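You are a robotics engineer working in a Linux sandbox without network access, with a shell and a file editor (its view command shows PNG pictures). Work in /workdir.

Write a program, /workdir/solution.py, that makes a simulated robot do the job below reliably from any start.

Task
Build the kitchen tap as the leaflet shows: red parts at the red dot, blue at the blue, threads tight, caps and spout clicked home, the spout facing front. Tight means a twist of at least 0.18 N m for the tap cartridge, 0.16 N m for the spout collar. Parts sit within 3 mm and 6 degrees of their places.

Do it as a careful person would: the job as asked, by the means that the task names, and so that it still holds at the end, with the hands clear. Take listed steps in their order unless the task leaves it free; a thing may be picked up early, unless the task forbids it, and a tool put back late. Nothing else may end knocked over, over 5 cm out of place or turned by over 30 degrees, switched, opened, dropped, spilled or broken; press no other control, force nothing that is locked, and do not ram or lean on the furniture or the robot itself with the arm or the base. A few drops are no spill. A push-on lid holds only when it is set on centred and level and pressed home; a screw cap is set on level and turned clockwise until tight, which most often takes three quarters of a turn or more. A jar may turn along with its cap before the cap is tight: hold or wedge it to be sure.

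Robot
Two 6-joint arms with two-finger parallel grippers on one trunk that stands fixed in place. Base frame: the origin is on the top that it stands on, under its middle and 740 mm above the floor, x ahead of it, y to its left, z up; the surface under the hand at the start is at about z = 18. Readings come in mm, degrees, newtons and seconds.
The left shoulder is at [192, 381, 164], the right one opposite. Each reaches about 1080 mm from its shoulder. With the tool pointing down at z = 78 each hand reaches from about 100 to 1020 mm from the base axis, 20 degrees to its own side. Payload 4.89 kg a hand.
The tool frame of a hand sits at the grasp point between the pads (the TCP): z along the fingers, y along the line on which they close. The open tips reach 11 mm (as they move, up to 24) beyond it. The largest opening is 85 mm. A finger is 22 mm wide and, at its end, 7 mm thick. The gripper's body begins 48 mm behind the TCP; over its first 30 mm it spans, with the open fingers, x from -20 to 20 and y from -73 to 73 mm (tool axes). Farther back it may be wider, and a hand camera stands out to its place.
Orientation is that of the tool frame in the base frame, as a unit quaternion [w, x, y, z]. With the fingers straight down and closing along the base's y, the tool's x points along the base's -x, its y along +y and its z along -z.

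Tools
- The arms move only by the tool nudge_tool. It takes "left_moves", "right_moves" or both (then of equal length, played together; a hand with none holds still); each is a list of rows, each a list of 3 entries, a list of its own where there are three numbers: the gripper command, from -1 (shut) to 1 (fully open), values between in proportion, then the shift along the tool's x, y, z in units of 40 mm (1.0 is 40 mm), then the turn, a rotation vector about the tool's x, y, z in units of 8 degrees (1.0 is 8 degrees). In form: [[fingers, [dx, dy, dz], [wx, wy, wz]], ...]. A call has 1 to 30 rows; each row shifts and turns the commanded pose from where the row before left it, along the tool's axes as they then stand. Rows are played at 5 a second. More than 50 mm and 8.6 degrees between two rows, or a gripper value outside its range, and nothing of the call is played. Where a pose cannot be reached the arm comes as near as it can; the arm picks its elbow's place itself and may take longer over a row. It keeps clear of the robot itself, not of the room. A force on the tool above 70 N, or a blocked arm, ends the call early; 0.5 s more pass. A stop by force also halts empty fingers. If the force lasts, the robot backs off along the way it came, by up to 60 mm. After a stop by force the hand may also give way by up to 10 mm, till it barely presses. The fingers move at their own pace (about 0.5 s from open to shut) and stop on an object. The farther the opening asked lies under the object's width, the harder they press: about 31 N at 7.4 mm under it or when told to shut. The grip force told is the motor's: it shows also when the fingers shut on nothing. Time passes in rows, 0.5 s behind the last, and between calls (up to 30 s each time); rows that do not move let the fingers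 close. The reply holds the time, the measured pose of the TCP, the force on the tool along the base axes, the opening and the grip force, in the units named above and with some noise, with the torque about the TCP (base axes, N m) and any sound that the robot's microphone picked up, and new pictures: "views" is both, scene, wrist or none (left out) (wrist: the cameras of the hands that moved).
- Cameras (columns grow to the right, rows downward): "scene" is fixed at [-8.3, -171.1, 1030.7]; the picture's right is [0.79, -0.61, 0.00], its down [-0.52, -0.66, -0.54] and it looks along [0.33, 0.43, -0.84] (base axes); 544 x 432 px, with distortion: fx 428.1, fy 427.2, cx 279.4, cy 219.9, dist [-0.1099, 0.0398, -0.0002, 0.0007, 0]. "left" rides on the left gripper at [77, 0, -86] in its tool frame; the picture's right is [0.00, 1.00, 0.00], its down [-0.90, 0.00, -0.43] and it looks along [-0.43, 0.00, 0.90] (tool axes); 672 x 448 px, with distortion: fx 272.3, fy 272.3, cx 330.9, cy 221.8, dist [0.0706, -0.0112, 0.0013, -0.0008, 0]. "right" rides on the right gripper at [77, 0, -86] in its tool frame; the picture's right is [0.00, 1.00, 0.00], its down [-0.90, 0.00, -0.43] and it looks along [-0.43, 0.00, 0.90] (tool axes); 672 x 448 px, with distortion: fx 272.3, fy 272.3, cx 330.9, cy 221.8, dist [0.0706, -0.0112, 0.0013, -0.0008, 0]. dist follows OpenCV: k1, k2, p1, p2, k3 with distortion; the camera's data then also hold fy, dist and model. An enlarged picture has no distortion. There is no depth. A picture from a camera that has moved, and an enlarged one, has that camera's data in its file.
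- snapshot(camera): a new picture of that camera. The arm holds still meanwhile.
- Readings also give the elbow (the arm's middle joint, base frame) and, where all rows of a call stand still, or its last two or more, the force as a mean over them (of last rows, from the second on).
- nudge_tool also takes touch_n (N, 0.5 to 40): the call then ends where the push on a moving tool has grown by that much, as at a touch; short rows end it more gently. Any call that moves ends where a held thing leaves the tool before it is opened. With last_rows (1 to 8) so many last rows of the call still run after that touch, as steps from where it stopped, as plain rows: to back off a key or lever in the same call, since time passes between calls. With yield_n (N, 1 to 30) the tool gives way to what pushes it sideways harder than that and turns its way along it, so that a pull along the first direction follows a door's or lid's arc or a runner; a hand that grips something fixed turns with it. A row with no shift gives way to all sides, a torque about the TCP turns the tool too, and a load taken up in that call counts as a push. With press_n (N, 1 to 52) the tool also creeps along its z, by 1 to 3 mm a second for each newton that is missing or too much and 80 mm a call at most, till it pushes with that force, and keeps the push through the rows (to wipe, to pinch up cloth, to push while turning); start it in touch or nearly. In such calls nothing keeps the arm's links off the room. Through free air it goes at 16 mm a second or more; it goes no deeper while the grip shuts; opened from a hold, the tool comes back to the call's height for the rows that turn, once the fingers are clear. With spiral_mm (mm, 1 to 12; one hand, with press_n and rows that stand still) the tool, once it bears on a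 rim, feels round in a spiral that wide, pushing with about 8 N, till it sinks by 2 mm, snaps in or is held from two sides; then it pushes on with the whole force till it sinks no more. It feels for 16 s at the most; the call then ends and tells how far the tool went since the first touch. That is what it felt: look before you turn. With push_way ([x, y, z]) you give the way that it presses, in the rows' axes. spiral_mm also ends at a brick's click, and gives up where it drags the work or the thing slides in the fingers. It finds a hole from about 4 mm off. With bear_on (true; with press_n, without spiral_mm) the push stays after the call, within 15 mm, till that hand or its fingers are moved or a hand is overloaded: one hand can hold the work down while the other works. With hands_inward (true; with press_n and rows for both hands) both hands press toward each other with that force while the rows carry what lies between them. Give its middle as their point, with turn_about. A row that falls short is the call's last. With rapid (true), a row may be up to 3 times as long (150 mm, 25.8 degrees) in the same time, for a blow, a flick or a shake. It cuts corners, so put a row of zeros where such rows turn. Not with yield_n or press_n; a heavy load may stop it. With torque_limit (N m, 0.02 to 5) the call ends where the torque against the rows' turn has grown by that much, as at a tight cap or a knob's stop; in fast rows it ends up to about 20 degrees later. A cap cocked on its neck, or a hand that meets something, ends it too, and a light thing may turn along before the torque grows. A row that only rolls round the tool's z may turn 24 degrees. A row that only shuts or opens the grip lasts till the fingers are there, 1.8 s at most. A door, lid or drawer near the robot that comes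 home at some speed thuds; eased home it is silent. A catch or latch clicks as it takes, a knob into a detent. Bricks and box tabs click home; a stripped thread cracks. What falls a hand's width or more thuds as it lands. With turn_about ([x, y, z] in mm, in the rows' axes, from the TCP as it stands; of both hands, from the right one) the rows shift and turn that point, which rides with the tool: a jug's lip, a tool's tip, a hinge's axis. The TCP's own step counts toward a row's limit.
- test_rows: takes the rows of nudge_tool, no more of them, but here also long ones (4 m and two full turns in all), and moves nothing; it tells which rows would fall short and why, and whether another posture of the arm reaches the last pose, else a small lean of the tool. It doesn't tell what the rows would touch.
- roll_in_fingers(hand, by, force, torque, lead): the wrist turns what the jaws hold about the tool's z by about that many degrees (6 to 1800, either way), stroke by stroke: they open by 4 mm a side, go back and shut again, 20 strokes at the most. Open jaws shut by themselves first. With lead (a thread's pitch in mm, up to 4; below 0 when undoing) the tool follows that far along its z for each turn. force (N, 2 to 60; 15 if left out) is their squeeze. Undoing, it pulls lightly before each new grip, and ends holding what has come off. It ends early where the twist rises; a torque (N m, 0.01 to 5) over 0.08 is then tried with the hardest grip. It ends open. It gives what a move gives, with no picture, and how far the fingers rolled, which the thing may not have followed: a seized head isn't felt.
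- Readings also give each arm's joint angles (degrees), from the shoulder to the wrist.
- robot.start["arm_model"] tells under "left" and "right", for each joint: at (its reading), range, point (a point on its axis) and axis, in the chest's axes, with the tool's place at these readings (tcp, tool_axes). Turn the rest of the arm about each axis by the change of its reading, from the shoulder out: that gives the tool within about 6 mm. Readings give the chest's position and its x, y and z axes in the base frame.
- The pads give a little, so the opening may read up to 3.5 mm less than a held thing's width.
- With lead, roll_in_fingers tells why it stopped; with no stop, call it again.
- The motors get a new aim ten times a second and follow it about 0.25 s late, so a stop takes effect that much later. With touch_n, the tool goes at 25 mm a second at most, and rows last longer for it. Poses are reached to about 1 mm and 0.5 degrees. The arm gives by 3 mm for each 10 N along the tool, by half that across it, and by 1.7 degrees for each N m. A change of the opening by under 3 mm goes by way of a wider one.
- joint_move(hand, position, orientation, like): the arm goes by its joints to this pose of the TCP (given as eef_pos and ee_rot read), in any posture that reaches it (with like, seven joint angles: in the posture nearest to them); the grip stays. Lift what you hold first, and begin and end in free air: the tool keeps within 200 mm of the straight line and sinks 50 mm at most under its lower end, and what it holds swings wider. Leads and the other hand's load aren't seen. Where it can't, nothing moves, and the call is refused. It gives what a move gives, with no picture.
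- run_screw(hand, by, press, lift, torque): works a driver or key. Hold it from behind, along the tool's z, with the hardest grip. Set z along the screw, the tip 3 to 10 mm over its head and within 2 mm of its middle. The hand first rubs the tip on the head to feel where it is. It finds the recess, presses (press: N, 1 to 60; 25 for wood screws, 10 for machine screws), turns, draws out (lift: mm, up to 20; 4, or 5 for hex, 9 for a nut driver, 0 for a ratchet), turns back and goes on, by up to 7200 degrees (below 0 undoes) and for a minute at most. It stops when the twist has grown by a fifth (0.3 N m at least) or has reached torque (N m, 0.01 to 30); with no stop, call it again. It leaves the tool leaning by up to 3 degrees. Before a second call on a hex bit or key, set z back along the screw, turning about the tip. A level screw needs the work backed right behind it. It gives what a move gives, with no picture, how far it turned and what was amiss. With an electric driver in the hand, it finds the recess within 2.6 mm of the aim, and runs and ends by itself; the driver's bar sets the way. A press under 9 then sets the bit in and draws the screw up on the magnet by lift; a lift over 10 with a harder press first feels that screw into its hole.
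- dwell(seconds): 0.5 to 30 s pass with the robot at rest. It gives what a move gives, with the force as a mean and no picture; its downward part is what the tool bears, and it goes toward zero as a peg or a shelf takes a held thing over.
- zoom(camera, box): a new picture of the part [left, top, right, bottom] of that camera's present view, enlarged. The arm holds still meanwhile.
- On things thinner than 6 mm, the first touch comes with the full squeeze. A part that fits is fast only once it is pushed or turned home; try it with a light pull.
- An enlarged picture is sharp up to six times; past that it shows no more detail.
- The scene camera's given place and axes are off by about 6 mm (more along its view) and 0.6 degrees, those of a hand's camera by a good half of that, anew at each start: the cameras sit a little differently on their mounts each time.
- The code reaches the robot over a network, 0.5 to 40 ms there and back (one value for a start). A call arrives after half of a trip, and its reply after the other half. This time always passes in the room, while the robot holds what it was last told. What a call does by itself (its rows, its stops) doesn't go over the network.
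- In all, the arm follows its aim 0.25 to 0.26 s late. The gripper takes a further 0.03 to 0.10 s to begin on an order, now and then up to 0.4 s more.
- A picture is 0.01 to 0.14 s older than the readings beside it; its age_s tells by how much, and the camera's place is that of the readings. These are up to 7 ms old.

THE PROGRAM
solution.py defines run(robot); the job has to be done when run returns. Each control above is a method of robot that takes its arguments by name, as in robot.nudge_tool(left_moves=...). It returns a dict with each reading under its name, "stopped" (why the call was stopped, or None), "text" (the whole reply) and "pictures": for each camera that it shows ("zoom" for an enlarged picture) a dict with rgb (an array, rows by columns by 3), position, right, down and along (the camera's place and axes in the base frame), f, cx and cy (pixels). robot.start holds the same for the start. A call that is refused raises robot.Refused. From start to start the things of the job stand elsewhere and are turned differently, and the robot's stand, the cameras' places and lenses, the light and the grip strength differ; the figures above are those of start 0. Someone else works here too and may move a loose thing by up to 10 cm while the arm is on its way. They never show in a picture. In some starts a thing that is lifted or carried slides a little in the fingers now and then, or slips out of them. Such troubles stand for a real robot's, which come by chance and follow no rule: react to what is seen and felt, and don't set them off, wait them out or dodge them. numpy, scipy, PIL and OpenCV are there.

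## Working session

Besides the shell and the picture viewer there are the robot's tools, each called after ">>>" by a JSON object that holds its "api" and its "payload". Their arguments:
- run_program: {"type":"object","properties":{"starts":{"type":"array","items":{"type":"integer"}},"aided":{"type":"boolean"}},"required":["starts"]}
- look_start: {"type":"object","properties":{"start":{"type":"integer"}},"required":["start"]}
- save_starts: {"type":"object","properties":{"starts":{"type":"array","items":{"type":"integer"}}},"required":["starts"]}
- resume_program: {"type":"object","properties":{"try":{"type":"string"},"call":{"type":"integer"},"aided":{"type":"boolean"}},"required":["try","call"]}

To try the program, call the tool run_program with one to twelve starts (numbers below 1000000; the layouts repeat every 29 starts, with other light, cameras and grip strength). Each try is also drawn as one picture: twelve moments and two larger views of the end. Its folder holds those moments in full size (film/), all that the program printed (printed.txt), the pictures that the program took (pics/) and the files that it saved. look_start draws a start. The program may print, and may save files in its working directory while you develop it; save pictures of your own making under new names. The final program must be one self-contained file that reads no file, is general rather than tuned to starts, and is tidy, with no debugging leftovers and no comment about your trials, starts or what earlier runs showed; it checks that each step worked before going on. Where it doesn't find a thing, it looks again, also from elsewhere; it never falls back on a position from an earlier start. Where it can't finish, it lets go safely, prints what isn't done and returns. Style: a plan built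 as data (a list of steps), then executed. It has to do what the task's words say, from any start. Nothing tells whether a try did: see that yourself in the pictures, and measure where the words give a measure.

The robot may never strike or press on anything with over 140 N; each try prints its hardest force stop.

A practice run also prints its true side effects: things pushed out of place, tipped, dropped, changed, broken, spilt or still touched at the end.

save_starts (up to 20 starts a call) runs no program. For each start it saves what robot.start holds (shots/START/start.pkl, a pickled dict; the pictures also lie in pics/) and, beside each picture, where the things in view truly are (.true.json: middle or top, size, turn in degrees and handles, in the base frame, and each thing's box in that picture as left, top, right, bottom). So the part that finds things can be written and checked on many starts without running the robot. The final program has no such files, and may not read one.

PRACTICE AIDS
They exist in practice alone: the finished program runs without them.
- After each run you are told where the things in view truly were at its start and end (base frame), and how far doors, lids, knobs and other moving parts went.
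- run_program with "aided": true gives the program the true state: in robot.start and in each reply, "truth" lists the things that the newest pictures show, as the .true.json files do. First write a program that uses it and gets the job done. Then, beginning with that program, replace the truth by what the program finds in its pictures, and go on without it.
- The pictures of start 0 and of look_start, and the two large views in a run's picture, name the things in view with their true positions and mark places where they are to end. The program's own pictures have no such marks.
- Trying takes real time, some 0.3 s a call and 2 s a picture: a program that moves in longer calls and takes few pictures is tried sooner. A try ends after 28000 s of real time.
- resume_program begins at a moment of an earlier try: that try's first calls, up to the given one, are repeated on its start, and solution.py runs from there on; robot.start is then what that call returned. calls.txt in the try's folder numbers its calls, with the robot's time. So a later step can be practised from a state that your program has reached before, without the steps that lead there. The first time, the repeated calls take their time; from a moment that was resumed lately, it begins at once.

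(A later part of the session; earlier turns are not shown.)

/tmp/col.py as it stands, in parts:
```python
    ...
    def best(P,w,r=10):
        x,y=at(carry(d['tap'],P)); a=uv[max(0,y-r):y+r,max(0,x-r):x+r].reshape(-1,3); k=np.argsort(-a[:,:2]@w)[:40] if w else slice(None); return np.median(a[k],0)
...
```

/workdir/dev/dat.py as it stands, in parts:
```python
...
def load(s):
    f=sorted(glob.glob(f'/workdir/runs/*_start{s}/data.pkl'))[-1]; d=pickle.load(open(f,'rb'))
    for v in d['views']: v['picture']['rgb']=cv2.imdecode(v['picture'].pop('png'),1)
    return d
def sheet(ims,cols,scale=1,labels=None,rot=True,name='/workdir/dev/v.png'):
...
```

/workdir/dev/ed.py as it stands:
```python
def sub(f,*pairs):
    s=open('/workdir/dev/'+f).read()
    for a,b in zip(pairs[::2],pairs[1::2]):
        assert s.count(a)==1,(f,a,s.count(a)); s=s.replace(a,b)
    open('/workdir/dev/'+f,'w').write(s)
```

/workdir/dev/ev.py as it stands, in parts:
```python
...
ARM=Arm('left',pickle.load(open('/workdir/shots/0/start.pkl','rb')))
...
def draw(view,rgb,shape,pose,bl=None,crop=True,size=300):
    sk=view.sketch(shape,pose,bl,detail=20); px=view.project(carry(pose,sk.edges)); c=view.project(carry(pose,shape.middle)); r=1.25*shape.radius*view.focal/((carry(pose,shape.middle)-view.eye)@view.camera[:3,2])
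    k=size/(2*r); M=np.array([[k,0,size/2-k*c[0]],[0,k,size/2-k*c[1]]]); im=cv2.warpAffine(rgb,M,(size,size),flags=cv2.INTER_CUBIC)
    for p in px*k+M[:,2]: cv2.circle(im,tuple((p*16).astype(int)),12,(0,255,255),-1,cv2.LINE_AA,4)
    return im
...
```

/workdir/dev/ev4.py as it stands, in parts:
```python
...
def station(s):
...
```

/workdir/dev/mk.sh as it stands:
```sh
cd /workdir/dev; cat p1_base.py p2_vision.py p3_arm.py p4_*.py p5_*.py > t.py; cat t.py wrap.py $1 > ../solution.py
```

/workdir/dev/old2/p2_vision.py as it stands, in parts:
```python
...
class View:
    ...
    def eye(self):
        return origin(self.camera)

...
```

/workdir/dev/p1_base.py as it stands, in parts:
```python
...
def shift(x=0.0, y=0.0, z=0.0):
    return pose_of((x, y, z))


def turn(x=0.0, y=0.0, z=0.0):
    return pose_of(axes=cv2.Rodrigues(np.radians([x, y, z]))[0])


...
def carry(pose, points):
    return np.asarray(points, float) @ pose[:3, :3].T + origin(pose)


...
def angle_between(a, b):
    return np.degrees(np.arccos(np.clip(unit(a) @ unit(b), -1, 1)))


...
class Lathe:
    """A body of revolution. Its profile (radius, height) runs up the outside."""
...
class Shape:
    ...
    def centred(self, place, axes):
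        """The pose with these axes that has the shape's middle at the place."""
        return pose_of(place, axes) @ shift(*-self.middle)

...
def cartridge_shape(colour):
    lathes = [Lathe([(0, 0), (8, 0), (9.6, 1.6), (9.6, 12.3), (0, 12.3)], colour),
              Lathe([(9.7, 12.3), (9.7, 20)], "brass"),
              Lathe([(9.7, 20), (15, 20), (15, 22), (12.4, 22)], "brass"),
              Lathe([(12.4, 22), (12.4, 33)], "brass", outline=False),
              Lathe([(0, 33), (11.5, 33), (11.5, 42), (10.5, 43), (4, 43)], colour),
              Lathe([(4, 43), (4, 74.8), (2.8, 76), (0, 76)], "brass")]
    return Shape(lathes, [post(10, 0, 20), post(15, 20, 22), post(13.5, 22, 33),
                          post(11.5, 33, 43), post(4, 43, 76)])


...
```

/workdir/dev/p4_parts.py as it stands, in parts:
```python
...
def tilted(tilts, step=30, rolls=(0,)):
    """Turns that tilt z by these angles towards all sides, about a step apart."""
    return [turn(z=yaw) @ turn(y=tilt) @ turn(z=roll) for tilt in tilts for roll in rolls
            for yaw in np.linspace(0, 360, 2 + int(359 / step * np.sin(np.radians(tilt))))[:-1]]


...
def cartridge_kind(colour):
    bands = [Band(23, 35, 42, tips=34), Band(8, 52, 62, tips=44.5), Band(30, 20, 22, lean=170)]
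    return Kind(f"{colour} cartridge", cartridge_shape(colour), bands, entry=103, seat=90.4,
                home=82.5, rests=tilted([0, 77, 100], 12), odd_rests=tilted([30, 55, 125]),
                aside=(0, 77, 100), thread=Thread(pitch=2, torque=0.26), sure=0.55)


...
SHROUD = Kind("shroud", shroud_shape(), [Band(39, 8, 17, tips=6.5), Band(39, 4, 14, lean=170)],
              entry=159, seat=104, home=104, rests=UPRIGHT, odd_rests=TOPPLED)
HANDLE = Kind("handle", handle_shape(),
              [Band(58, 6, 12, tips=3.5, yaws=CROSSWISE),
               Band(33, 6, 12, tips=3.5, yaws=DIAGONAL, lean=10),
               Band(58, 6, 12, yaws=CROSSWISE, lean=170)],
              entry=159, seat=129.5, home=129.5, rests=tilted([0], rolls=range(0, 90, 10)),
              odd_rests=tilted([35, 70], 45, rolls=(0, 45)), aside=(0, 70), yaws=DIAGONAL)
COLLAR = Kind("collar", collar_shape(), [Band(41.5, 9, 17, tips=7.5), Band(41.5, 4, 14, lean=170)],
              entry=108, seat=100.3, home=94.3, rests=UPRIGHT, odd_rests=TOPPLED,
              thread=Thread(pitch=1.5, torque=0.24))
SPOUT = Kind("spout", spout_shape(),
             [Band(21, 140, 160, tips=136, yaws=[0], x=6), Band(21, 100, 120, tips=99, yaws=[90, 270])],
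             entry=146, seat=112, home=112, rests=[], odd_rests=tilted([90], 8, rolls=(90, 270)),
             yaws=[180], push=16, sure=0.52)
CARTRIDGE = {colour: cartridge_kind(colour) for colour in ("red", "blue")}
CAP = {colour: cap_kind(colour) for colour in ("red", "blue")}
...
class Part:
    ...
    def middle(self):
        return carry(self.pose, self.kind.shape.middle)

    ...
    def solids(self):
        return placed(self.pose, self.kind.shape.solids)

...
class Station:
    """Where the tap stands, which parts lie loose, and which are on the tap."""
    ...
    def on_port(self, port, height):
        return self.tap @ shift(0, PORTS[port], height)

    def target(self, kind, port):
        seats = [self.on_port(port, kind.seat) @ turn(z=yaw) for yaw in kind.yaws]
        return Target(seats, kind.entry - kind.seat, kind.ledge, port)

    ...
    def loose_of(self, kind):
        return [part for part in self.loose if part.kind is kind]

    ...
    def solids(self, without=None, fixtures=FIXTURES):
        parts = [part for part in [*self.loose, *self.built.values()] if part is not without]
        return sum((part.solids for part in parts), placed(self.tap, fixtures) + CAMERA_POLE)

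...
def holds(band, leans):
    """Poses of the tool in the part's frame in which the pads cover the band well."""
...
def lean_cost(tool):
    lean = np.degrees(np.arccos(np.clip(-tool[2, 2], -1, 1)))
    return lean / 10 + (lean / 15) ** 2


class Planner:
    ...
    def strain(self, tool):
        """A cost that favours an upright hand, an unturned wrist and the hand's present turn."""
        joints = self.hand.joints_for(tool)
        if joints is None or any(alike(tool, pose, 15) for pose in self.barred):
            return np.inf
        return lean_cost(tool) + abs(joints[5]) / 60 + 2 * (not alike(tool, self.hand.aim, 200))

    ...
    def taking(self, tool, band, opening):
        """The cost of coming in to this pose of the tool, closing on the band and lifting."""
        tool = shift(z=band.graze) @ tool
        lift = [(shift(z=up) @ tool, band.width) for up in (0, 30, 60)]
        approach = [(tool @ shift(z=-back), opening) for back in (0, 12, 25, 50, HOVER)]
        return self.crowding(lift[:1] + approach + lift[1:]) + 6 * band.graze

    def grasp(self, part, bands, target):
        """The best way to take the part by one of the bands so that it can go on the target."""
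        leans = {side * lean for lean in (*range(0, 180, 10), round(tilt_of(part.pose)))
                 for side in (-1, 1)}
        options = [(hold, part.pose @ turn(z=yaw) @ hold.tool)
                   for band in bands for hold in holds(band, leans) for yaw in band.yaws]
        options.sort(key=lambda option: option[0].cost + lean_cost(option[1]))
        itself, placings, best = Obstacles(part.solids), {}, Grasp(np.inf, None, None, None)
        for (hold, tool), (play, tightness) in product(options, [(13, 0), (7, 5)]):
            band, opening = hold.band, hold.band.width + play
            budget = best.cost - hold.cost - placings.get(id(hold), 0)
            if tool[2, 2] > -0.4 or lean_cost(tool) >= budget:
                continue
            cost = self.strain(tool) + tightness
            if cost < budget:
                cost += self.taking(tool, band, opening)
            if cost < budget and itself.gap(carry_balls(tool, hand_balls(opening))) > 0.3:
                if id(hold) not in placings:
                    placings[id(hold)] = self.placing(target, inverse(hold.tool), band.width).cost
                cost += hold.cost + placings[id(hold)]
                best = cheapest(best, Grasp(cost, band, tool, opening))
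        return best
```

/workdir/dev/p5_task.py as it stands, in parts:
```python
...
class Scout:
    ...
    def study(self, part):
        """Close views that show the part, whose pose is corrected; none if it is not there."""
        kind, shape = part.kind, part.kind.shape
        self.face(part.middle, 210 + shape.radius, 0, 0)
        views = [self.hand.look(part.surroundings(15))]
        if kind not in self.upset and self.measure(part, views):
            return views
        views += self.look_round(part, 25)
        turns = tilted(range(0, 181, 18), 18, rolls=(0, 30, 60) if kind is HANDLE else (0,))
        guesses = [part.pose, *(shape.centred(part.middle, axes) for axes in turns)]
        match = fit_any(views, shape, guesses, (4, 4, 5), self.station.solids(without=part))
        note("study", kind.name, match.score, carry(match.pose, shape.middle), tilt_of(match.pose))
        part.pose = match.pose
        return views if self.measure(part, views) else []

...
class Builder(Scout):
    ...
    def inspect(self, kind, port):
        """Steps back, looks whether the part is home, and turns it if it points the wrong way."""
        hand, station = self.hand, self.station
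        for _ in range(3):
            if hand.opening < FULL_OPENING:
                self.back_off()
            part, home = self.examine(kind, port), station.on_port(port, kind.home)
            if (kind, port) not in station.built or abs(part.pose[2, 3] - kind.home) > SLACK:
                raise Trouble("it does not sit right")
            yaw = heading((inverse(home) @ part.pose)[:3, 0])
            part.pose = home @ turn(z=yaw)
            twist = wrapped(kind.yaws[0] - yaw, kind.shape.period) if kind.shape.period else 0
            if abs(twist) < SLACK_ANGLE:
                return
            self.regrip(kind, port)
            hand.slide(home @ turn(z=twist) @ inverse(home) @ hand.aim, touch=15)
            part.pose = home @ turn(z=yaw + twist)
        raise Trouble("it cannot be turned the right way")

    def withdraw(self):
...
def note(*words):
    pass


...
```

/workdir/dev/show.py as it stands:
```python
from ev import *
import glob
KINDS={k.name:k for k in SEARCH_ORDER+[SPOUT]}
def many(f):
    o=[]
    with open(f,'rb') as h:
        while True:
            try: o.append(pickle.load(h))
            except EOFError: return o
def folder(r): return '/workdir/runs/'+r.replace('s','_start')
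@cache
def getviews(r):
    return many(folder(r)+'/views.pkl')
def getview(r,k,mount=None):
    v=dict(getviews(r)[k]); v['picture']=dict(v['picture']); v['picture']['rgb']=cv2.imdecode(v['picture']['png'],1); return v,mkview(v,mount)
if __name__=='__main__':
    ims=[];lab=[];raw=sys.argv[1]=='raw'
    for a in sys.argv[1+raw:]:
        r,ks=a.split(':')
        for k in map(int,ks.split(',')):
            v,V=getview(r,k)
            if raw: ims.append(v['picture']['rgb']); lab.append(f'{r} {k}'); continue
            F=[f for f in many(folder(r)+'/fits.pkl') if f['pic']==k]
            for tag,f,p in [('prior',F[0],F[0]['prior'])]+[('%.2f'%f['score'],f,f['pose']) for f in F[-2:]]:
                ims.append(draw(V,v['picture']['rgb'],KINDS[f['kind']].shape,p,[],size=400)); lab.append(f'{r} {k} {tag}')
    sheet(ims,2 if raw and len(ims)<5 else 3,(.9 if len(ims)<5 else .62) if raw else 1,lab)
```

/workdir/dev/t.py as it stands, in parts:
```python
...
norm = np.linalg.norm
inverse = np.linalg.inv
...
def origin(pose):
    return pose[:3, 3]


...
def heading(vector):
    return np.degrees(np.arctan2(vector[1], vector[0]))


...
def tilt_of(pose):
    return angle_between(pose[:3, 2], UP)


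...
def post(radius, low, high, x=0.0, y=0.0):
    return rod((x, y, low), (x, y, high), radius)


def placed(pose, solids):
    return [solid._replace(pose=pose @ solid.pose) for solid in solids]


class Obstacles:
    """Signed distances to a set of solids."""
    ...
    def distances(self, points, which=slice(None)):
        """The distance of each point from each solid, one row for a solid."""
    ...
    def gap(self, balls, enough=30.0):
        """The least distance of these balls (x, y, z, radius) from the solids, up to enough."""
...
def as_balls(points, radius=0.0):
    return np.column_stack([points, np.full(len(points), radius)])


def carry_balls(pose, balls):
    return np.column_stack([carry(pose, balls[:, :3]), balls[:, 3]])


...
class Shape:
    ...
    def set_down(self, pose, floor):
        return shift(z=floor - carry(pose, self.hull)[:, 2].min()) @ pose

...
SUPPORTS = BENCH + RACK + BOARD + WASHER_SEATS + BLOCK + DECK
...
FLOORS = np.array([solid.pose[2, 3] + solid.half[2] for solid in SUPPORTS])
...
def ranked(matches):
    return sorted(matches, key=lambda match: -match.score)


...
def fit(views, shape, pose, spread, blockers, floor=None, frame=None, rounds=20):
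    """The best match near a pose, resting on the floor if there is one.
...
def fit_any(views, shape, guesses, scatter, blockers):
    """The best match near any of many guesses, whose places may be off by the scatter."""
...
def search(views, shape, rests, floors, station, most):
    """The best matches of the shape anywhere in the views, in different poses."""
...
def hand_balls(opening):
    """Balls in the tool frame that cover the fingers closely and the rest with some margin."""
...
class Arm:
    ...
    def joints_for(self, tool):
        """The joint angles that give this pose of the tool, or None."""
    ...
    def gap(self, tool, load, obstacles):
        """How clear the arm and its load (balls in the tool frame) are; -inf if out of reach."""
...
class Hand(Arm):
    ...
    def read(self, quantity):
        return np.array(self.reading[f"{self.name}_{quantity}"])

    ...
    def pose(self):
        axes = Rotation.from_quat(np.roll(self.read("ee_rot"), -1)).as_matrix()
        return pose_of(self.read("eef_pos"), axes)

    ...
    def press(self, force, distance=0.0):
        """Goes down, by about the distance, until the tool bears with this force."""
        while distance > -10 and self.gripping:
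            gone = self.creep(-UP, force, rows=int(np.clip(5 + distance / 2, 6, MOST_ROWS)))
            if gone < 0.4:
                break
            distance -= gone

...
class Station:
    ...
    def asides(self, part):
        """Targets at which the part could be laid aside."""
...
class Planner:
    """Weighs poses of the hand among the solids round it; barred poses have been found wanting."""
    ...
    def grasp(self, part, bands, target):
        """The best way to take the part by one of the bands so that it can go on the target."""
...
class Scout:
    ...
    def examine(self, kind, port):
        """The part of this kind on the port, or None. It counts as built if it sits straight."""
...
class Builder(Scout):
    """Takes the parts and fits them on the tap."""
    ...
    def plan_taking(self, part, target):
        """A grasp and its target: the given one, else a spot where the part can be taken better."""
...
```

```bash
cd /workdir/dev; python3 - <<'E'
from ed import sub
sub('p1_base.py',
'''              Lathe([(9.7, 12.3), (9.7, 20)], "brass"),
              Lathe([(9.7, 20), (15, 20), (15, 22), (12.4, 22)], "brass"),
              Lathe([(12.4, 22), (12.4, 33)], "brass", outline=False),
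              Lathe([(0, 33), (11.5, 33), (11.5, 42), (10.5, 43), (4, 43)], colour),
              Lathe([(4, 43), (4, 74.8), (2.8, 76), (0, 76)], "brass")]
''','''              Lathe([(9.7, 12.3), (9.7, 19.6)], "brass"),
              Lathe([(9.7, 19.6), (14.8, 19.6), (14.8, 21.6), (12.4, 21.6)], "brass"),
              Lathe([(12.4, 21.6), (12.4, 32.6)], "brass", outline=False),
              Lathe([(0, 32.6), (11.3, 32.6), (11.3, 41.1), (9.8, 42.6), (3.9, 42.6)], colour),
              Lathe([(3.9, 42.6), (3.9, 74.1), (2.4, 75.6), (0, 75.6)], "brass")]
''')
sub('p4_parts.py','home=82.5','home=82.7')
E
sh mk.sh; cat > ex2.py <<'E'
from show import *
import re,collections,t as T,resource
out=collections.defaultdict(list)
for r in sys.argv[1:]:
    d=folder(r); F=many(d+'/fits.pkl'); L=open(d+'/log.txt').read()
    m=re.search(r'calibrated \S+ \S+ \S+ (\S+) (\S+)',L); st=Station(shift(*eval(m[1]))@turn(z=float(m[2])))
    B=Builder.__new__(Builder); B.station=st; seen=0
    for l in L.split('\n'):
        if m:=re.search(r'== fit the (.*) at the (\w+) port',l): kind,port=KINDS[m[1]],m[2]; seen=0
        if m:=re.match(r'\d+ \d+ p(\d+) examine',l):
            k=int(m[1]); B.look_round=lambda *a:[getview(r,k-1)[1],getview(r,k)[1]]; N=[]; T.note=lambda *a:N.append(a); t0=time.time()
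            B.examine(kind,port); print(r,k,'examine',*[np.round(x,2) if not isinstance(x,str) else x for x in N[0][1:]],(kind,port) in st.built,round(time.time()-t0),flush=True)
        if (m:=re.match(r'\d+ \d+ p(\d+) measure',l)) and kind is not SPOUT:
            k=int(m[1]); f=[x for x in F if x['pic']==k][0]
            if f['nviews']==2 and not seen and port!='blue':
                seen=1; V=[getview(r,k-1)[1],getview(r,k)[1]]; shape=kind.shape; mid=carry(f['pose'],shape.middle); t0=time.time()
                turns = tilted(range(0, 181, 18), 18, rolls=(0, 30, 60) if kind is HANDLE else (0,))
                mm=fit_any(V,shape,[shape.centred(mid+[3,-2,4],a) for a in turns],(4,4,5),st.solids()); t1=time.time()-t0
                fl=fit(V,shape,shape.centred(mid,f['pose']@turn(y=180)),shape.spread,st.solids())
                print(r,k,'   any',kind.name,round(f['score'],2),round(mm.score,2),(carry(mm.pose,shape.middle)-mid).round(1),round(angle_between(mm.pose[:3,2],f['pose'][:3,2])),'flipped',round(fl.score,2),round(t1),flush=True)
print(resource.getrusage(0).ru_maxrss)
E
export OMP_NUM_THREADS=1; (timeout 550 python3 ex2.py 017s3 > o1.txt 2>&1 & timeout 550 python3 ex2.py 017s2 > o2.txt 2>&1; wait); cat o1.txt; head -24 o2.txt
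```

```text
017s3 13    any washer 0.9 0.92 [-0.  -0.1  0.1] 177 flipped 0.92 2
017s3 19 examine washer 0.91 [ 0.42  0.82 -0.1 ] [-0.16 -0.09  2.83] True 0
017s3 24 examine washer 0.9 [ 0.52 -0.45 -0.26] [ 0.05 -0.8  -1.14] True 0
017s3 26    any red cartridge 0.8 0.83 [-0.2 -0.1 -1.3] 0 flipped 0.56 2
017s3 29 examine red cartridge 0.86 [ 0.42 -0.19 -0.11] [0.15 0.09 4.94] True 1
017s3 34 examine blue cartridge 0.86 [ 0.32 -0.28 -0.15] [-0.13 -0.21  5.47] True 1
017s3 36    any shroud 0.91 0.91 [-0.  0.  0.] 0 flipped 0.67 2
017s3 39 examine shroud 0.74 [ 0.2  -0.08 -0.32] [-0.   -0.6  -0.98] True 1
017s3 44 examine shroud 0.78 [ 0.73 -0.24 -0.33] [-0.3  -1.4  -3.52] True 1
017s3 46    any handle 0.87 0.83 [ 0.1 -0.2 -0.3] 2 flipped 0.82 7
017s3 49 examine handle 0.79 [0.01 0.11 0.26] [0.1  0.2  0.03] True 2
017s3 54 examine handle 0.79 [-0.17 -0.75  0.18] [ 0.38  0.61 90.16] True 2
017s3 56    any red cap 0.95 0.95 [ 0.1 -0.1 -0.6] 1 flipped 0.29 3
017s3 59 examine red cap 0.94 [-0.42 -0.12  0.3 ] [  0.07   1.71 -16.27] True 1
017s3 64 examine blue cap 0.94 [-0.06 -0.11  0.08] [ 0.01  0.93 -0.67] True 1
017s3 66    any collar 0.95 0.95 [ 0.1  0.  -0.1] 0 flipped 0.58 3
017s3 69 examine collar 0.89 [ 0.29 -0.25 -0.35] [-0.07 -0.54 -8.21] True 1
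017s3 74 examine spout 0.68 [-0.92 -0.13 -0.54] [-0.1   0.38  0.87] True 9
298376
017s2 13    any washer 0.95 0.98 [-0.  0.  0.] 178 flipped 0.98 2
017s2 16 examine washer 0.89 [ 0.18  0.12 -0.27] [ 0.22 -0.38 -0.48] True 0
017s2 21 examine washer 0.9 [ 0.84  0.48 -0.46] [ 0.14 -0.    6.31] True 0
017s2 23    any red cartridge 0.77 0.76 [-0.1  0.4  0.9] 0 flipped 0.33 2
017s2 31 examine red cartridge 0.85 [ 0.1   0.28 -0.09] [ 0.22 -0.18 -4.62] True 1
017s2 36 examine blue cartridge 0.82 [0.49 0.17 0.26] [ 0.16 -0.3   8.23] True 1
017s2 38    any shroud 0.93 0.93 [ 0.  -0.  -0.4] 0 flipped 0.86 2
017s2 41 examine shroud 0.75 [ 0.09  0.66 -0.2 ] [ 0.36 -1.04 -0.05] True 1
017s2 46 examine shroud 0.79 [ 0.4  -0.06 -0.41] [-0.02 -1.01 -1.9 ] True 1
017s2 48    any handle 0.83 0.82 [ 0.1 -0.1  0.4] 3 flipped 0.8 6
017s2 51 examine handle 0.8 [ 0.55 -0.28 -0.27] [ 0.27  0.06 -0.13] True 2
017s2 56 examine handle 0.81 [0.37 0.46 0.17] [ 0.42  0.02 -0.02] True 2
017s2 58    any red cap 0.96 0.95 [ 0.1  0.  -0.1] 1 flipped 0.29 3
017s2 61 examine red cap 0.93 [-0.11 -0.04 -0.08] [ 0.09  1.08 -5.34] True 1
017s2 66 examine blue cap 0.9 [-0.26  0.03  0.31] [-0.15  1.09 -8.53] True 1
017s2 68    any collar 0.95 0.95 [ 0.1  0.  -0.1] 0 flipped 0.6 3
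017s2 71 examine collar 0.92 [-0.08  0.21 -0.15] [  0.23  -0.11 -12.96] True 1
017s2 76 examine spout 0.57 [-0.63 -0.17 -1.77] [ 0.32  0.05 -0.02] True 10
017s2 82 examine spout 0.67 [-0.53 -0.42  0.92] [  0.86   3.04 -44.31] True 10
017s2 91 examine spout 0.69 [ 0.54 -0.48  0.59] [  0.93   2.53 -44.3 ] True 10
017s2 100 examine spout 0.68 [-0.06 -0.8   0.54] [  0.86   2.51 -44.19] True 9
017s2 109 examine spout 0.7 [ 0.67 -0.69  0.59] [  0.81   2.53 -44.29] True 9
017s2 118 examine spout 0.68 [ 0.68 -0.9   0.1 ] [  0.83   2.48 -44.87] True 9
336748
```

```bash
cd /workdir/dev; OMP_NUM_THREADS=1 python3 - <<'E'
from show import *
import re
shape=HANDLE.shape; ims=[];lab=[]
for r in ('017s3','017s1','017s22','017s26','017s8','017s28'):
    d=folder(r); F=many(d+'/fits.pkl'); L=open(d+'/log.txt').read()
    for m in re.finditer(r' p(\d+) examine handle',L):
        k=int(m[1]); f=max([x for x in F if x['pic']==k],key=lambda x:x['score'])
        if f['score']<.66: continue
        V=[getview(r,k-1)[1],getview(r,k)[1]]; bl=placed(f['pose'],[post(4,0,29)])
        a=fit(V,shape,f['pose'],shape.spread/2,bl); b=fit(V,shape,f['pose']@shift(z=18)@turn(y=180),shape.spread/2,bl)
        print(r,k,round(a.score,2),round(b.score,2),(carry(b.pose,shape.middle)-carry(a.pose,shape.middle)).round(1))
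        if len(ims)<2: ims+=[draw(V[1],getview(r,k)[0]['picture']['rgb'],shape,p,[],size=620) for p in (a.pose,b.pose)]; lab+=['up','flip']
    getviews.cache_clear()
sheet(ims,2,1,lab)
E
```

```text
017s3 49 0.79 0.72 [ 0.  -0.1  1.8]
017s3 54 0.79 0.73 [-0.  -0.1  1.8]
017s1 54 0.79 0.74 [-0.  -0.   1.9]
017s1 59 0.8 0.72 [-0.  0.  2.]
017s22 87 0.83 0.75 [0.1 0.  1.9]
017s22 92 0.83 0.76 [ 0.1 -0.1  1.9]
017s26 62 0.84 0.76 [ 0.  -0.   1.9]
017s26 67 0.84 0.77 [0.  0.1 2. ]
017s8 55 0.83 0.75 [ 0. -0.  2.]
017s8 60 0.8 0.74 [-0.1 -0.   2. ]
017s28 49 0.83 0.77 [-0.  0.  2.]
017s28 54 0.81 0.74 [-0.1  0.   2.1]
```

View /workdir/dev/v.png

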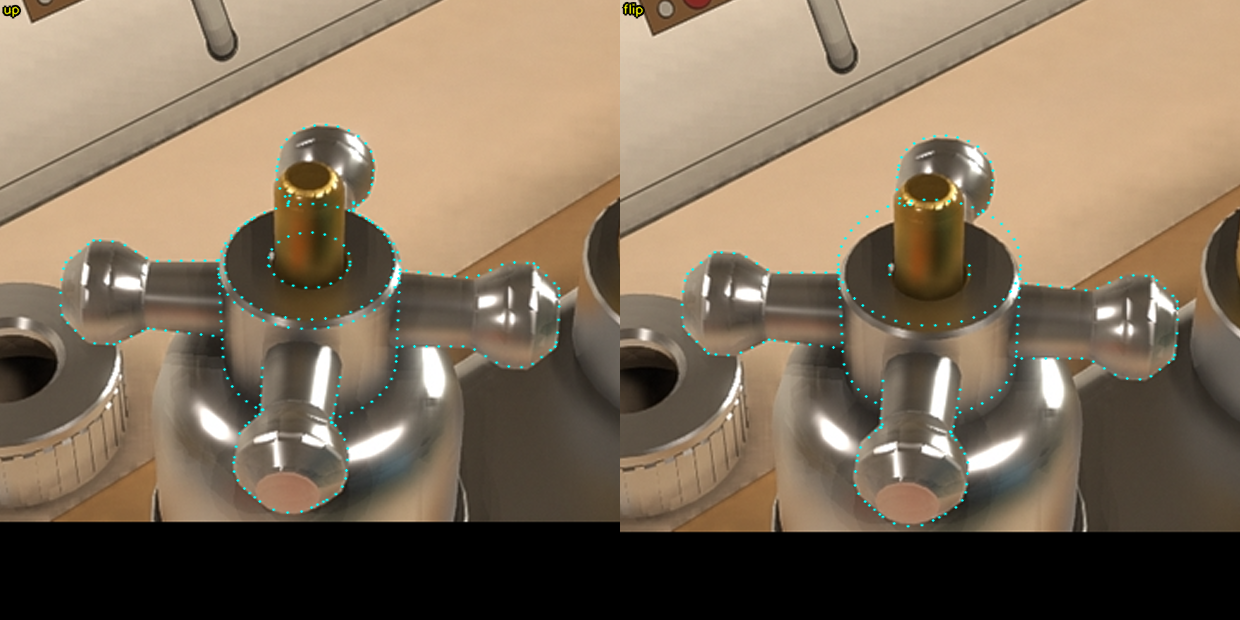

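```bash
cd /workdir/dev; python3 - <<'E'
from ed import sub
sub('p5_task.py',
'''        match = fit_any(views, shape, guesses, (4, 4, 5), self.station.solids(without=part))
        note("study", kind.name, match.score, carry(match.pose, shape.middle), tilt_of(match.pose))
        part.pose = match.pose
''','''        blockers = self.station.solids(without=part)
        part.pose = fit_any(views, shape, guesses, (4, 4, 5), blockers).pose
        either_way = [shape.centred(part.middle, part.pose @ turn(y=flip)) for flip in (0, 180)]
        matches = ranked(fit(views, shape, pose, shape.spread / 2, blockers) for pose in either_way)
        part.pose = matches[0].pose
        note("study", kind.name, matches[0].score, matches[1].score, part.middle, tilt_of(part.pose))
''',
'''            part.pose = home @ turn(z=yaw + twist)
''','''            part.pose = home @ turn(z=yaw + twist)
            hand.press(kind.push)
''')
E
sh mk.sh; export OMP_NUM_THREADS=1; (timeout 560 python3 ev4.py $(seq 0 2 28) > o1.txt 2>&1 & timeout 560 python3 ev4.py $(seq 1 2 27) > o2.txt 2>&1; wait); cat o1.txt o2.txt | cut -c1-260; ls ../shots | wc -l
```

```text
0 9  cart(r166 c25 w8 1s b20 t20 p13 g8.4)
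/workdir/dev/t.py:1277: RuntimeWarning: invalid value encountered in scalar subtract
  budget = best.cost - hold.cost - placings.get(id(hold), 0)
2 13  cart(r366 c92 w8 1s b80 t21 p13 g1.5) hand(r198 c23 w33 0s b10 t10 p13 g4.9)
4 13  cart(r224 c19 w8 1s b10 t10 p13 g6.7) cart(r175 c22 w8 1s b10 t10 p13 g6.6)
6 35  cart(r136 c31 w8 2s b30 t30 p13 g10.1) collar:NONE[270. 332.  35.]
8 14  cart(r148 c27 w8 2s b20 t20 p13 g11.3) hand(r209 c23 w33 0s b10 t10 p13 g3.8)
10 15  cart(r387 c67 w23 1s b90 t10 p13 g6.6) cart(r230 c19 w8 1s b10 t10 p13 g9.9) hand(r445 c19 w33 0s b10 t8 p13 g6.3)
12 9 
14 7 
16 10  cart(r223 c20 w8 1s b10 t10 p13 g8.9) cart(r364 c20 w8 1s b10 t10 p13 g13.0)
18 8  wash(r177 c44 w31.6 1s b30 t30 p13 g4.8) cap(r176 c44 w20.5 1s b30 t30 p13 g3.8)
20 10  cart(r597 c55 w8 2s b70 t30 p13 g5.9) hand(r458 c18 w33 0s b0 t0 p13 g5.1)
22 10  wash(r174 c58 w31.6 1s b40 t40 p13 g3.8) cart(r414 c66 w23 1s b90 t10 p13 g6.6) hand(r389 c16 w33 1s b0 t0 p13 g5.1)
24 11  cap(r197 c29 w20.5 1s b30 t12 p13 g6.0)
26 15  cart(r180 c22 w8 1s b10 t10 p13 g5.8) ASIDE cart(r539 c48 w30 4s b80 t9 p13 g6.1)
28 17  ASIDE cart(r390 c42 w30 6s b74 t1 p13 g7.4) hand(r167 c44 w58 0s b40 t40 p13 g4.3)
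/workdir/dev/t.py:1277: RuntimeWarning: invalid value encountered in scalar subtract
  budget = best.cost - hold.cost - placings.get(id(hold), 0)
1 12  cart(r231 c74 w23 1s b100 t9 p13 g4.8)
3 10  cart(r175 c22 w8 1s b10 t10 p13 g6.8)
5 10  cart(r226 c20 w8 1s b10 t10 p13 g7.3)
7 9  hand(r382 c15 w33 1s b0 t0 p13 g5.1)
9 9  cart(r213 c20 w8 1s b10 t10 p13 g10.5)
11 11  cart(r253 c70 w23 1s b90 t10 p13 g5.2) cart(r220 c20 w8 1s b10 t10 p13 g11.7) hand(r489 c15 w33 0s b0 t0 p13 g5.1)
13 12  cart(r154 c26 w8 1s b20 t20 p13 g13.0) hand(r417 c15 w33 0s b0 t0 p13 g5.1) hand(r161 c35 w58 0s b30 t30 p13 g6.4)
15 9 
17 9  hand(r380 c17 w33 0s b0 t0 p13 g5.1) hand(r168 c35 w58 0s b30 t30 p13 g6.4)
19 10  cart(r327 c66 w23 1s b90 t10 p13 g5.9)
21 8 
23 11  cart(r280 c69 w23 1s b90 t10 p13 g5.9)
25 11 
27 10  cart(r200 c20 w8 1s b10 t10 p13 g9.3) hand(r443 c15 w33 1s b0 t0 p13 g5.1)
40
```

```bash
cd /workdir/dev; python3 - <<'E'
from ed import sub
sub('p4_parts.py',
'''            budget = best.cost - hold.cost - placings.get(id(hold), 0)
            if tool[2, 2] > -0.4 or lean_cost(tool) >= budget:
                continue
            cost = self.strain(tool) + tightness
            if cost < budget:
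                cost += self.taking(tool, band, opening)
            if cost < budget and itself.gap(carry_balls(tool, hand_balls(opening))) > 0.3:
''','''            known = hold.cost + placings.get(id(hold), 0)
            if tool[2, 2] > -0.4 or known + lean_cost(tool) >= best.cost:
                continue
            cost = self.strain(tool) + tightness
            if known + cost < best.cost:
                cost += self.taking(tool, band, opening)
            if known + cost < best.cost and itself.gap(carry_balls(tool, hand_balls(opening))) > 0.3:
''')
E
sh mk.sh; OMP_NUM_THREADS=1 python3 - <<'E'
from ev4 import *
st=station(6)
for port in('red','blue'):
    for k in (CARTRIDGE[port],SHROUD,HANDLE,CAP[port]): st.built[k,port]=Part(k,st.on_port(port,k.home)@turn(z=k.yaws[0]))
st.loose=[p for p in st.loose if p.kind in(COLLAR,SPOUT)]; p=st.loose_of(COLLAR)[0]; ob=Obstacles(st.solids(p)); b=COLLAR.bands[0]
for lean in (0,3,5,7,10,15,-5,-10,-15):
    R=[]
    for h in holds(b,[lean]):
        for yaw in b.yaws:
            t=p.pose@turn(z=yaw)@h.tool; j=ARM.joints_for(t)
            if j is None: continue
            g=min(ARM.gap(t@shift(z=-k),hand_balls(54.5),ob) for k in(0,12,25,50,80)); g2=min(ob.gap(carry_balls(t@shift(z=-k),hand_balls(54.5))) for k in(0,12,25,50,80))
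            R.append((round(g,1),round(g2,1),yaw,j.round()))
    print(lean,sorted(R,key=lambda r:-r[0])[:2])
S=pickle.load(open('/workdir/shots/0/start.pkl','rb')); print(S['arm_model']['right']['range'],ARM.offset,ARM.upper,ARM.fore,ARM.link,ARM.hand)
for s in range(0,40,4):
    S=pickle.load(open(f'/workdir/shots/{s}/start.pkl','rb')); print(S['left_eef_pos'],S['right_eef_pos'],S['chest position'])
E
```

```text
0 [(np.float64(-5.3), np.float64(-5.3), 225, array([-15., -37., 159., 121.,  90., -54.])), (np.float64(-6.8), np.float64(-6.8), 225, array([-14., -37., 159., 122.,  90., -53.]))]
3 [(np.float64(0.3), np.float64(3.2), 255, array([-12., -31., 156., 122.,  91., -21.])), (np.float64(-0.2), np.float64(-0.2), 240, array([-12., -32., 157., 122.,  92., -35.]))]
5 [(np.float64(2.8), np.float64(2.8), 240, array([-11., -31., 156., 121.,  93., -35.])), (np.float64(1.7), np.float64(3.4), 255, array([-11., -30., 155., 120.,  92., -20.]))]
7 [(np.float64(3.3), np.float64(3.7), 255, array([-11., -29., 154., 119.,  92., -20.])), (np.float64(2.1), np.float64(2.1), 240, array([ -9., -29., 154., 120.,  94., -33.]))]
10 [(np.float64(0.3), np.float64(0.3), 240, array([ -7., -25., 153., 119.,  95., -31.])), (np.float64(-1.4), np.float64(-1.4), 240, array([ -7., -25., 152., 119.,  95., -31.]))]
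15 [(np.float64(-6.8), np.float64(-6.8), 225, array([ -2., -20., 150., 119., 100., -40.])), (np.float64(-7.5), np.float64(-7.5), 255, array([ -8., -20., 149., 114.,  94., -16.]))]
-5 [(np.float64(-4.4), np.float64(-4.4), 120, array([ -15.,  -34.,  156.,  118.,   88., -159.])), (np.float64(-5.8), np.float64(-5.8), 45, array([-10., -31., 156., 122.,  94., 131.]))]
-10 [(np.float64(-5.0), np.float64(-5.0), 45, array([ -5., -25., 153., 121.,  97., 136.])), (np.float64(-5.4), np.float64(-5.4), 120, array([ -17.,  -30.,  154.,  115.,   87., -161.]))]
-15 [(np.float64(-6.8), np.float64(-6.8), 45, array([ -2., -20., 150., 119., 100., 140.])), (np.float64(-7.8), np.float64(-7.8), 45, array([ -1., -20., 150., 119., 100., 141.]))]
[[-170.0, 170.0], [-95.0, 112.0], [0.0, 0.0], [2.0, 164.0], [-66.0, 273.0], [-170.0, 170.0], [-175.0, 175.0]] 133.92703886065823 425.0181181795951 392.03342517532525 100.05202000000003 242.02977770084334
[305.1, 777.7, 317.4] [383.8, 61.2, 404.8] [-0.0, 0.0, 164.2]
[208.2, 912.9, 339.0] [473.3, 38.0, 394.3] [0.0, 0.0, 163.9]
[350.3, 896.3, 352.9] [383.0, 64.5, 398.8] [0.1, -0.1, 163.8]
[403.3, 480.2, 341.6] [381.9, 69.7, 377.8] [-0.1, 0.0, 163.9]
[363.7, 535.6, 379.0] [382.6, 66.5, 387.3] [0.0, -0.1, 164.0]
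[384.1, 517.3, 381.1] [467.5, 82.3, 332.4] [-0.0, -0.0, 164.1]
[349.7, 901.1, 341.3] [388.2, 7.5, 344.5] [-0.1, -0.1, 164.0]
[207.6, 916.3, 367.2] [387.0, 29.0, 331.6] [0.1, 0.0, 164.1]
[305.3, 778.1, 343.7] [388.1, 11.7, 346.0] [0.1, -0.0, 164.0]
[298.5, 772.2, 365.0] [468.0, 78.6, 347.7] [0.0, 0.2, 164.0]
```

```bash
cd /workdir/dev; python3 - <<'E'
from ed import sub
sub('p4_parts.py','for lean in (*range(0, 180, 10), round(tilt_of(part.pose)))','for lean in (5, 15, *range(0, 180, 10), round(tilt_of(part.pose)))')
E
sh mk.sh; cat > mc.py <<'E'
from ev4 import *
rng=np.random.default_rng(int(sys.argv[1])); T0=time.time(); out=[]
ORDER=('washer','cartridge','shroud','handle','cap','collar','spout')
TILTS=dict(washer=[0],cartridge=[77,100],shroud=[0,0,90,180],handle=[0,0,0,180],cap=[0,0,90,180],collar=[0,0,0,90,180])
def stage(s,nm,j):
    st=station(s)
    for n in ORDER:
        ps=sorted([p for p in st.loose if p.kind.name.endswith(n)],key=lambda p:-p.middle[1])
        for i,(p,port) in enumerate(zip(ps,('red','blue') if n not in('collar','spout') else ('middle',))):
            if n==nm and i==min(j,len(ps)-1): return st,p,port
            k=p.kind; st.loose.remove(p); p.pose=st.on_port(port,k.home)@turn(z=k.yaws[0]); st.built[k,port]=p
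def solve(st,p,port):
    ARM.aim=np.eye(4); B=Builder.__new__(Builder); B.hand=ARM; B.station=st; B.barred=[]; tg=st.target(p.kind,port)
    try: g,goal=B.plan_taking(p,tg); return 'ok' if goal is tg else 'aside'
    except Trouble: return 'NONE'
if __name__=='__main__':
  while time.time()-T0<float(sys.argv[2]):
    s,nm,j=rng.integers(29),ORDER[rng.integers(6)],rng.integers(2); st,p,port=stage(s,nm,j); k=p.kind; tilt=rng.choice(TILTS[nm]); m0=p.middle
    for _ in range(200):
        c=m0+(origin(st.on_port(port,0))-m0)*rng.uniform(0,.7)+np.r_[rng.normal(size=2)*35,0]
        fl=[f for f in FLOORS if abs(Obstacles(placed(st.tap,SUPPORTS)).distances(np.array([[*c[:2],f+2]])).min()-2)<.01]
        if not fl: continue
        p.pose=k.shape.set_down(k.shape.centred(c,turn(z=rng.uniform(0,360))@turn(y=tilt)),fl[0])
        if Obstacles(st.solids(p)).gap(as_balls(np.vstack([p.hull,p.middle])))>-.1: break
    else: continue
    t0=time.time(); r=solve(st,p,port); out.append((s,nm,j,p.pose,tilt,r))
    if r!='ok' and not (tilt==180 and r=='aside'): print(s,nm,port,tilt,r,carry(inverse(st.tap),p.middle).round(),'floor',fl[0],'r',round(norm((p.middle-ARM.base)[:2])),'yaw',round(heading(p.pose[:3,2])),round(time.time()-t0),'s',flush=True)
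    pickle.dump(out,open(f'mc{sys.argv[1]}.pkl','wb'))
E
export OMP_NUM_THREADS=1; (timeout 570 python3 mc.py 1 500 > o1.txt 2>&1 & timeout 570 python3 mc.py 2 500 > o2.txt 2>&1; wait); cat o1.txt o2.txt | sort -k2,2; python3 -c "
import pickle,collections
o=pickle.load(open('mc1.pkl','rb'))+pickle.load(open('mc2.pkl','rb')); print(sorted(collections.Counter((x[1],int(x[4]),x[5]) for x in o).items()))"
```

```text
13 cap red 90 aside [-99.  98.  36.] floor 26.0 r 223 yaw -147 12 s
17 cap blue 90 aside [-135. -114.   36.] floor 26.0 r 180 yaw 151 12 s
17 cap red 180 NONE [-45.  49.  64.] floor 56.0 r 253 yaw -74 27 s
23 cap red 0 aside [-23. 124.  64.] floor 56.0 r 270 yaw 0 7 s
23 cap red 90 aside [-46. 135.  36.] floor 26.0 r 246 yaw -83 13 s
24 cap red 0 NONE [-37.  81.  64.] floor 56.0 r 270 yaw 0 57 s
8 cap red 90 NONE [-20. 109.  87.] floor 77.0 r 297 yaw 37 36 s
11 cartridge red 100 aside [-165.  245.   12.] floor 0.0 r 139 yaw -83 18 s
13 cartridge blue 100 NONE [-92. -33.  38.] floor 26.0 r 196 yaw 119 123 s
16 cartridge red 100 NONE [-174.   58.   12.] floor 0.0 r 207 yaw 78 97 s
16 cartridge red 100 aside [-259.   37.   12.] floor 0.0 r 195 yaw 92 15 s
18 cartridge blue 100 aside [-129. -117.   38.] floor 26.0 r 381 yaw -38 4 s
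3 cartridge red 100 aside [-236.   92.   12.] floor 0.0 r 102 yaw 92 47 s
13 collar middle 180 NONE [-101.   58.   35.] floor 26.0 r 202 yaw 166 22 s
14 collar middle 180 NONE [ 51. -31.  65.] floor 56.0 r 399 yaw 7 17 s
14 collar middle 90 aside [ 112. -121.   47.] floor 26.0 r 501 yaw 14 7 s
15 collar middle 180 NONE [ 26. -28.  86.] floor 77.0 r 314 yaw 170 18 s
18 collar middle 90 aside [ 29. 218.  47.] floor 26.0 r 318 yaw -130 5 s
22 collar middle 180 NONE [-133.  121.   35.] floor 26.0 r 165 yaw 100 17 s
24 collar middle 180 NONE [-97.  39.  35.] floor 26.0 r 200 yaw 77 19 s
25 collar middle 90 aside [ 93. -80.  47.] floor 26.0 r 461 yaw -13 4 s
28 collar middle 180 NONE [  80. -119.   35.] floor 26.0 r 381 yaw 59 18 s
28 collar middle 180 NONE [ 51. -78.  65.] floor 56.0 r 344 yaw -112 20 s
28 collar middle 90 aside [  27. -203.   47.] floor 26.0 r 364 yaw 159 3 s
4 collar middle 180 NONE [-52.  49.  65.] floor 56.0 r 246 yaw -108 17 s
6 collar middle 90 NONE [-80.  -4.  47.] floor 26.0 r 278 yaw -68 21 s
7 collar middle 90 NONE [-80.  80.  47.] floor 26.0 r 256 yaw -66 18 s
10 handle blue 180 NONE [-86. -48.  34.] floor 26.0 r 204 yaw 155 10 s
11 handle blue 180 NONE [   5. -161.   34.] floor 26.0 r 450 yaw -59 13 s
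11 handle blue 180 NONE [ -17. -173.   34.] floor 26.0 r 445 yaw 116 14 s
13 handle blue 180 NONE [-120.  -57.   34.] floor 26.0 r 172 yaw 101 11 s
13 handle red 180 NONE [ 31. 194.  34.] floor 26.0 r 384 yaw 65 15 s
4 handle blue 180 NONE [ 84. 105.  34.] floor 26.0 r 393 yaw 110 9 s
5 handle blue 180 NONE [ -11. -192.   34.] floor 26.0 r 464 yaw 40 15 s
13 washer blue 0 NONE [-79. -74.  27.] floor 26.0 r 216 yaw 0 16 s
16 washer blue 0 NONE [ -20. -152.   27.] floor 26.0 r 467 yaw 0 14 s
21 washer red 0 NONE [-12. 266.   1.] floor 0.0 r 289 yaw 0 11 s
23 washer red 0 NONE [-172.  154.    1.] floor 0.0 r 119 yaw 0 10 s
25 washer red 0 NONE [-85. 269.   1.] floor 0.0 r 221 yaw 0 12 s
28 washer red 0 NONE [-175.  185.    1.] floor 0.0 r 234 yaw 0 14 s
[(('cap', 0, 'NONE'), 1), (('cap', 0, 'aside'), 1), (('cap', 0, 'ok'), 13), (('cap', 90, 'NONE'), 1), (('cap', 90, 'aside'), 3), (('cap', 90, 'ok'), 2), (('cap', 180, 'NONE'), 1), (('cap', 180, 'aside'), 4), (('cartridge', 77, 'ok'), 17), (('cartridge', 100, 'NONE'), 2), (('cartridge', 100, 'aside'), 4), (('cartridge', 100, 'ok'), 9), (('collar', 0, 'ok'), 22), (('collar', 90, 'NONE'), 2), (('collar', 90, 'aside'), 4), (('collar', 90, 'ok'), 1), (('collar', 180, 'NONE'), 8), (('collar', 180, 'aside'), 2), (('handle', 0, 'ok'), 26), (('handle', 180, 'NONE'), 7), (('shroud', 0, 'ok'), 14), (('shroud', 90, 'ok'), 5), (('shroud', 180, 'aside'), 9), (('washer', 0, 'NONE'), 6), (('washer', 0, 'ok'), 11)]
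```

```bash
cd /workdir/runs; for x in 10:104 20:162 22:358 22:513 6:278; do s=${x%:*}; n=${x#*:}; echo "-- $s"; awk -v n=$n '$1>=n-2 && $1<=n' 017_start$s/trace.txt | grep -v test_rows | cut -c1-135; awk -v n=$n '$1>=n-8 && $1<=n+28' 017_start$s/log.txt | grep "grasp\|measure\|==\|heard" | head -5| cut -c1-120; done; cd ../dev; OMP_NUM_THREADS=1 python3 - 1 <<'E'
from mc import *
st,p,port=stage(11,'handle',1); k=p.kind
p.pose=k.shape.set_down(k.shape.centred(carry(st.tap,(31,194,0)),turn(y=180)),26)
ARM.aim=np.eye(4); pl=Planner(ARM,st.solids(p),[]); tg=st.target(k,port)
for a in islice(st.asides(p),8):
    g=pl.grasp(p,k.bands,a); print(carry(inverse(st.tap),origin(a.seats[0])).round(),round(tilt_of(a.seats[0])),pl.grasp(Part(k,a.seats[0]),k.bands[:2],tg).cost,g.cost)
b=k.bands[2]
for lean in (130,140,150):
  for h in list(holds(b,[lean,-lean]))[::6]:
    print(lean,[(round(pl.strain(t)) if pl.strain(t)<1e9 else None,round(ARM.gap(t,hand_balls(71),pl.obstacles),1),round(Obstacles(p.solids).gap(carry_balls(t,hand_balls(71))),1)) for t in [p.pose@turn(z=y)@h.tool for y in b.yaws]])
E
```

```text
-- 10
102 179.9 dwell {'seconds': 0.5} [240.3,772.4,31.7] [0.8,0.1,-0.1] [-0.01,0.0,0.01] 36.4 0.0 [-83.9,7.5,0.0,132.2,130.6,88.2,-168.9] []
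103 181.3 nudge_tool {'left_moves': 1} [240.3,772.4,31.8] [-0.9,0.9,0.4] [0.02,-0.04,0.01] 22.1 43.6 [-83.9,7.5,0.0,132.2,130.5,88.2,-1
104 183.4 nudge_tool {'left_moves': 4, 'touch_n': 20} [240.0,771.7,49.7] [-0.3,-0.1,0.1] [-0.02,0.0,-0.01] 14.6 0.0 [-83.9,5.0,0.0,131.
97 172 p23 measure red cartridge 0.73 [240.87,762.45,12.18] 99.27 0.00
97 172 p23 grasp 65.83 23 36 9.27 90.00 True
104 183 p23 TROUBLE stopped in row 4 (left hand): the held thing left the tool; the commanded pose is now the measured o
104 183 p23 == fit the red cartridge at the red port
124 234 p30 measure red cartridge 0.78 [240.74,770.96,12.12] 99.81 0.00
-- 20
160 395.4 nudge_tool {'left_moves': 4, 'touch_n': 20} [288.5,-10.4,75.8] [0.7,0.3,0.8] [0.04,-0.02,0.01] 14.0 0.2 [50.4,10.2,0.0,125.7,
162 396.3 nudge_tool {'left_moves': 29} [288.5,-10.3,76.7] [-0.5,-0.6,0.2] [0.0,-0.02,-0.01] 14.7 0.0 [50.4,10.1,0.0,125.6,143.0,98.5,4
162 396 p31 TROUBLE stopped in row 1 (left hand): the held thing left the tool; the commanded pose is now the measured o
162 396 p31 == fit the blue cartridge at the blue port
181 446 p38 measure blue cartridge 0.64 [294.45,-8.04,40.21] 90.72 26.00
-- 22
356 824.1 nudge_tool {'left_moves': 4, 'touch_n': 20} [444.4,359.5,68.0] [-0.1,0.4,-0.7] [0.0,-0.02,0.02] 58.0 34.3 [-11.1,2.7,0.0,129.
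358 826.1 nudge_tool {'left_moves': 13} [435.6,356.7,203.7] [0.1,0.0,-0.1] [0.01,0.02,-0.03] 50.2 0.1 [-11.2,-10.0,0.0,118.4,98.7,89.7,
358 826 p76 TROUBLE stopped in row 7 (left hand): the held thing left the tool; the commanded pose is now the measured o
358 826 p76 == fit the handle at the red port
377 873 p83 measure handle 0.91 [444.38,359.14,34.05] 0.27 26.00
377 873 p83 grasp 21.15 58 71 10.00 10.00 True
380 876 p84 measure handle 0.90 [444.38,359.03,34.1] 1.16 26.00
-- 22
511 1061.8 nudge_tool {'left_moves': 4, 'touch_n': 20} [255.8,395.4,74.4] [-0.8,0.2,-0.9] [0.03,-0.01,0.01] 42.8 37.7 [-25.5,-35.5,0.0,
513 1063.9 nudge_tool {'left_moves': 18} [263.7,388.4,213.3] [0.0,0.1,1.1] [0.03,0.02,-0.01] 33.0 0.0 [-22.9,-41.6,0.0,134.0,84.5,96.1,
513 1064 p107 TROUBLE stopped in row 8 (left hand): the held thing left the tool; the commanded pose is now the measured
513 1064 p107 == fit the collar at the middle port
532 1110 p114 measure collar 0.94 [247.34,378.76,38.07] 8.55 26.00
532 1110 p114 grasp 18.03 41.50 54.50 8.76 9.00 True
535 1114 p115 measure collar 0.91 [247.13,378.87,37.85] 8.25 26.00
-- 6
276 622.2 nudge_tool {'left_moves': 4, 'touch_n': 20} [232.3,195.6,66.2] [-0.2,-0.8,0.0] [-0.01,0.02,0.0] 57.8 20.4 [24.2,-20.6,0.0,150
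278 624.4 nudge_tool {'left_moves': 12} [269.7,181.6,204.9] [-0.4,0.6,-0.6] [0.0,0.01,-0.03] 50.4 0.1 [23.7,-26.7,0.0,131.0,104.0,90.1,
278 624 p51 TROUBLE stopped in row 8 (left hand): the held thing left the tool; the commanded pose is now the measured o
278 624 p51 == fit the handle at the blue port
297 664 p58 measure handle 0.84 [233.28,211.05,34.19] 1.39 26.00
297 664 p58 grasp 13.40 58 71 0.00 0.00 True
300 668 p59 measure handle 0.84 [233.24,211.21,33.69] 0.05 26.00
[ -12. -200.   52.] 70 33.81368859739263 inf
[ -16. -193.   52.] 70 33.48584318490875 inf
[ -24. -193.   52.] 70 32.75507517629443 inf
[ -28. -200.   52.] 70 35.813731150668275 inf
[ -24. -207.   52.] 70 36.73061585217661 inf
[ -16. -207.   52.] 70 34.25721313839596 inf
[108. 140.  52.] 70 40.392736359559606 inf
[104. 147.  52.] 70 36.42674090343542 inf
130 [(None, -inf, np.float64(7.0)), (21, np.float64(-1.8), np.float64(7.0)), (21, np.float64(-32.3), np.float64(7.0)), (20, np.float64(-43.8), np.float64(7.0))]
130 [(18, np.float64(-16.0), np.float64(7.0)), (19, np.float64(-38.9), np.float64(7.0)), (None, -inf, np.float64(7.0)), (19, np.float64(-1.8), np.float64(7.0))]
140 [(None, -inf, np.float64(7.0)), (16, np.float64(-0.5), np.float64(7.0)), (16, np.float64(-18.5), np.float64(7.0)), (15, np.float64(-36.2), np.float64(7.0))]
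140 [(13, np.float64(-4.3), np.float64(7.0)), (15, np.float64(-36.2), np.float64(7.0)), (None, -inf, np.float64(7.0)), (14, np.float64(-0.5), np.float64(7.0))]
150 [(None, -inf, np.float64(7.0)), (11, np.float64(1.0), np.float64(7.0)), (12, np.float64(-1.1), np.float64(7.0)), (10, np.float64(-21.7), np.float64(7.0))]
150 [(9, np.float64(1.0), np.float64(7.0)), (11, np.float64(-21.7), np.float64(7.0)), (None, -inf, np.float64(7.0)), (10, np.float64(1.0), np.float64(7.0))]
```

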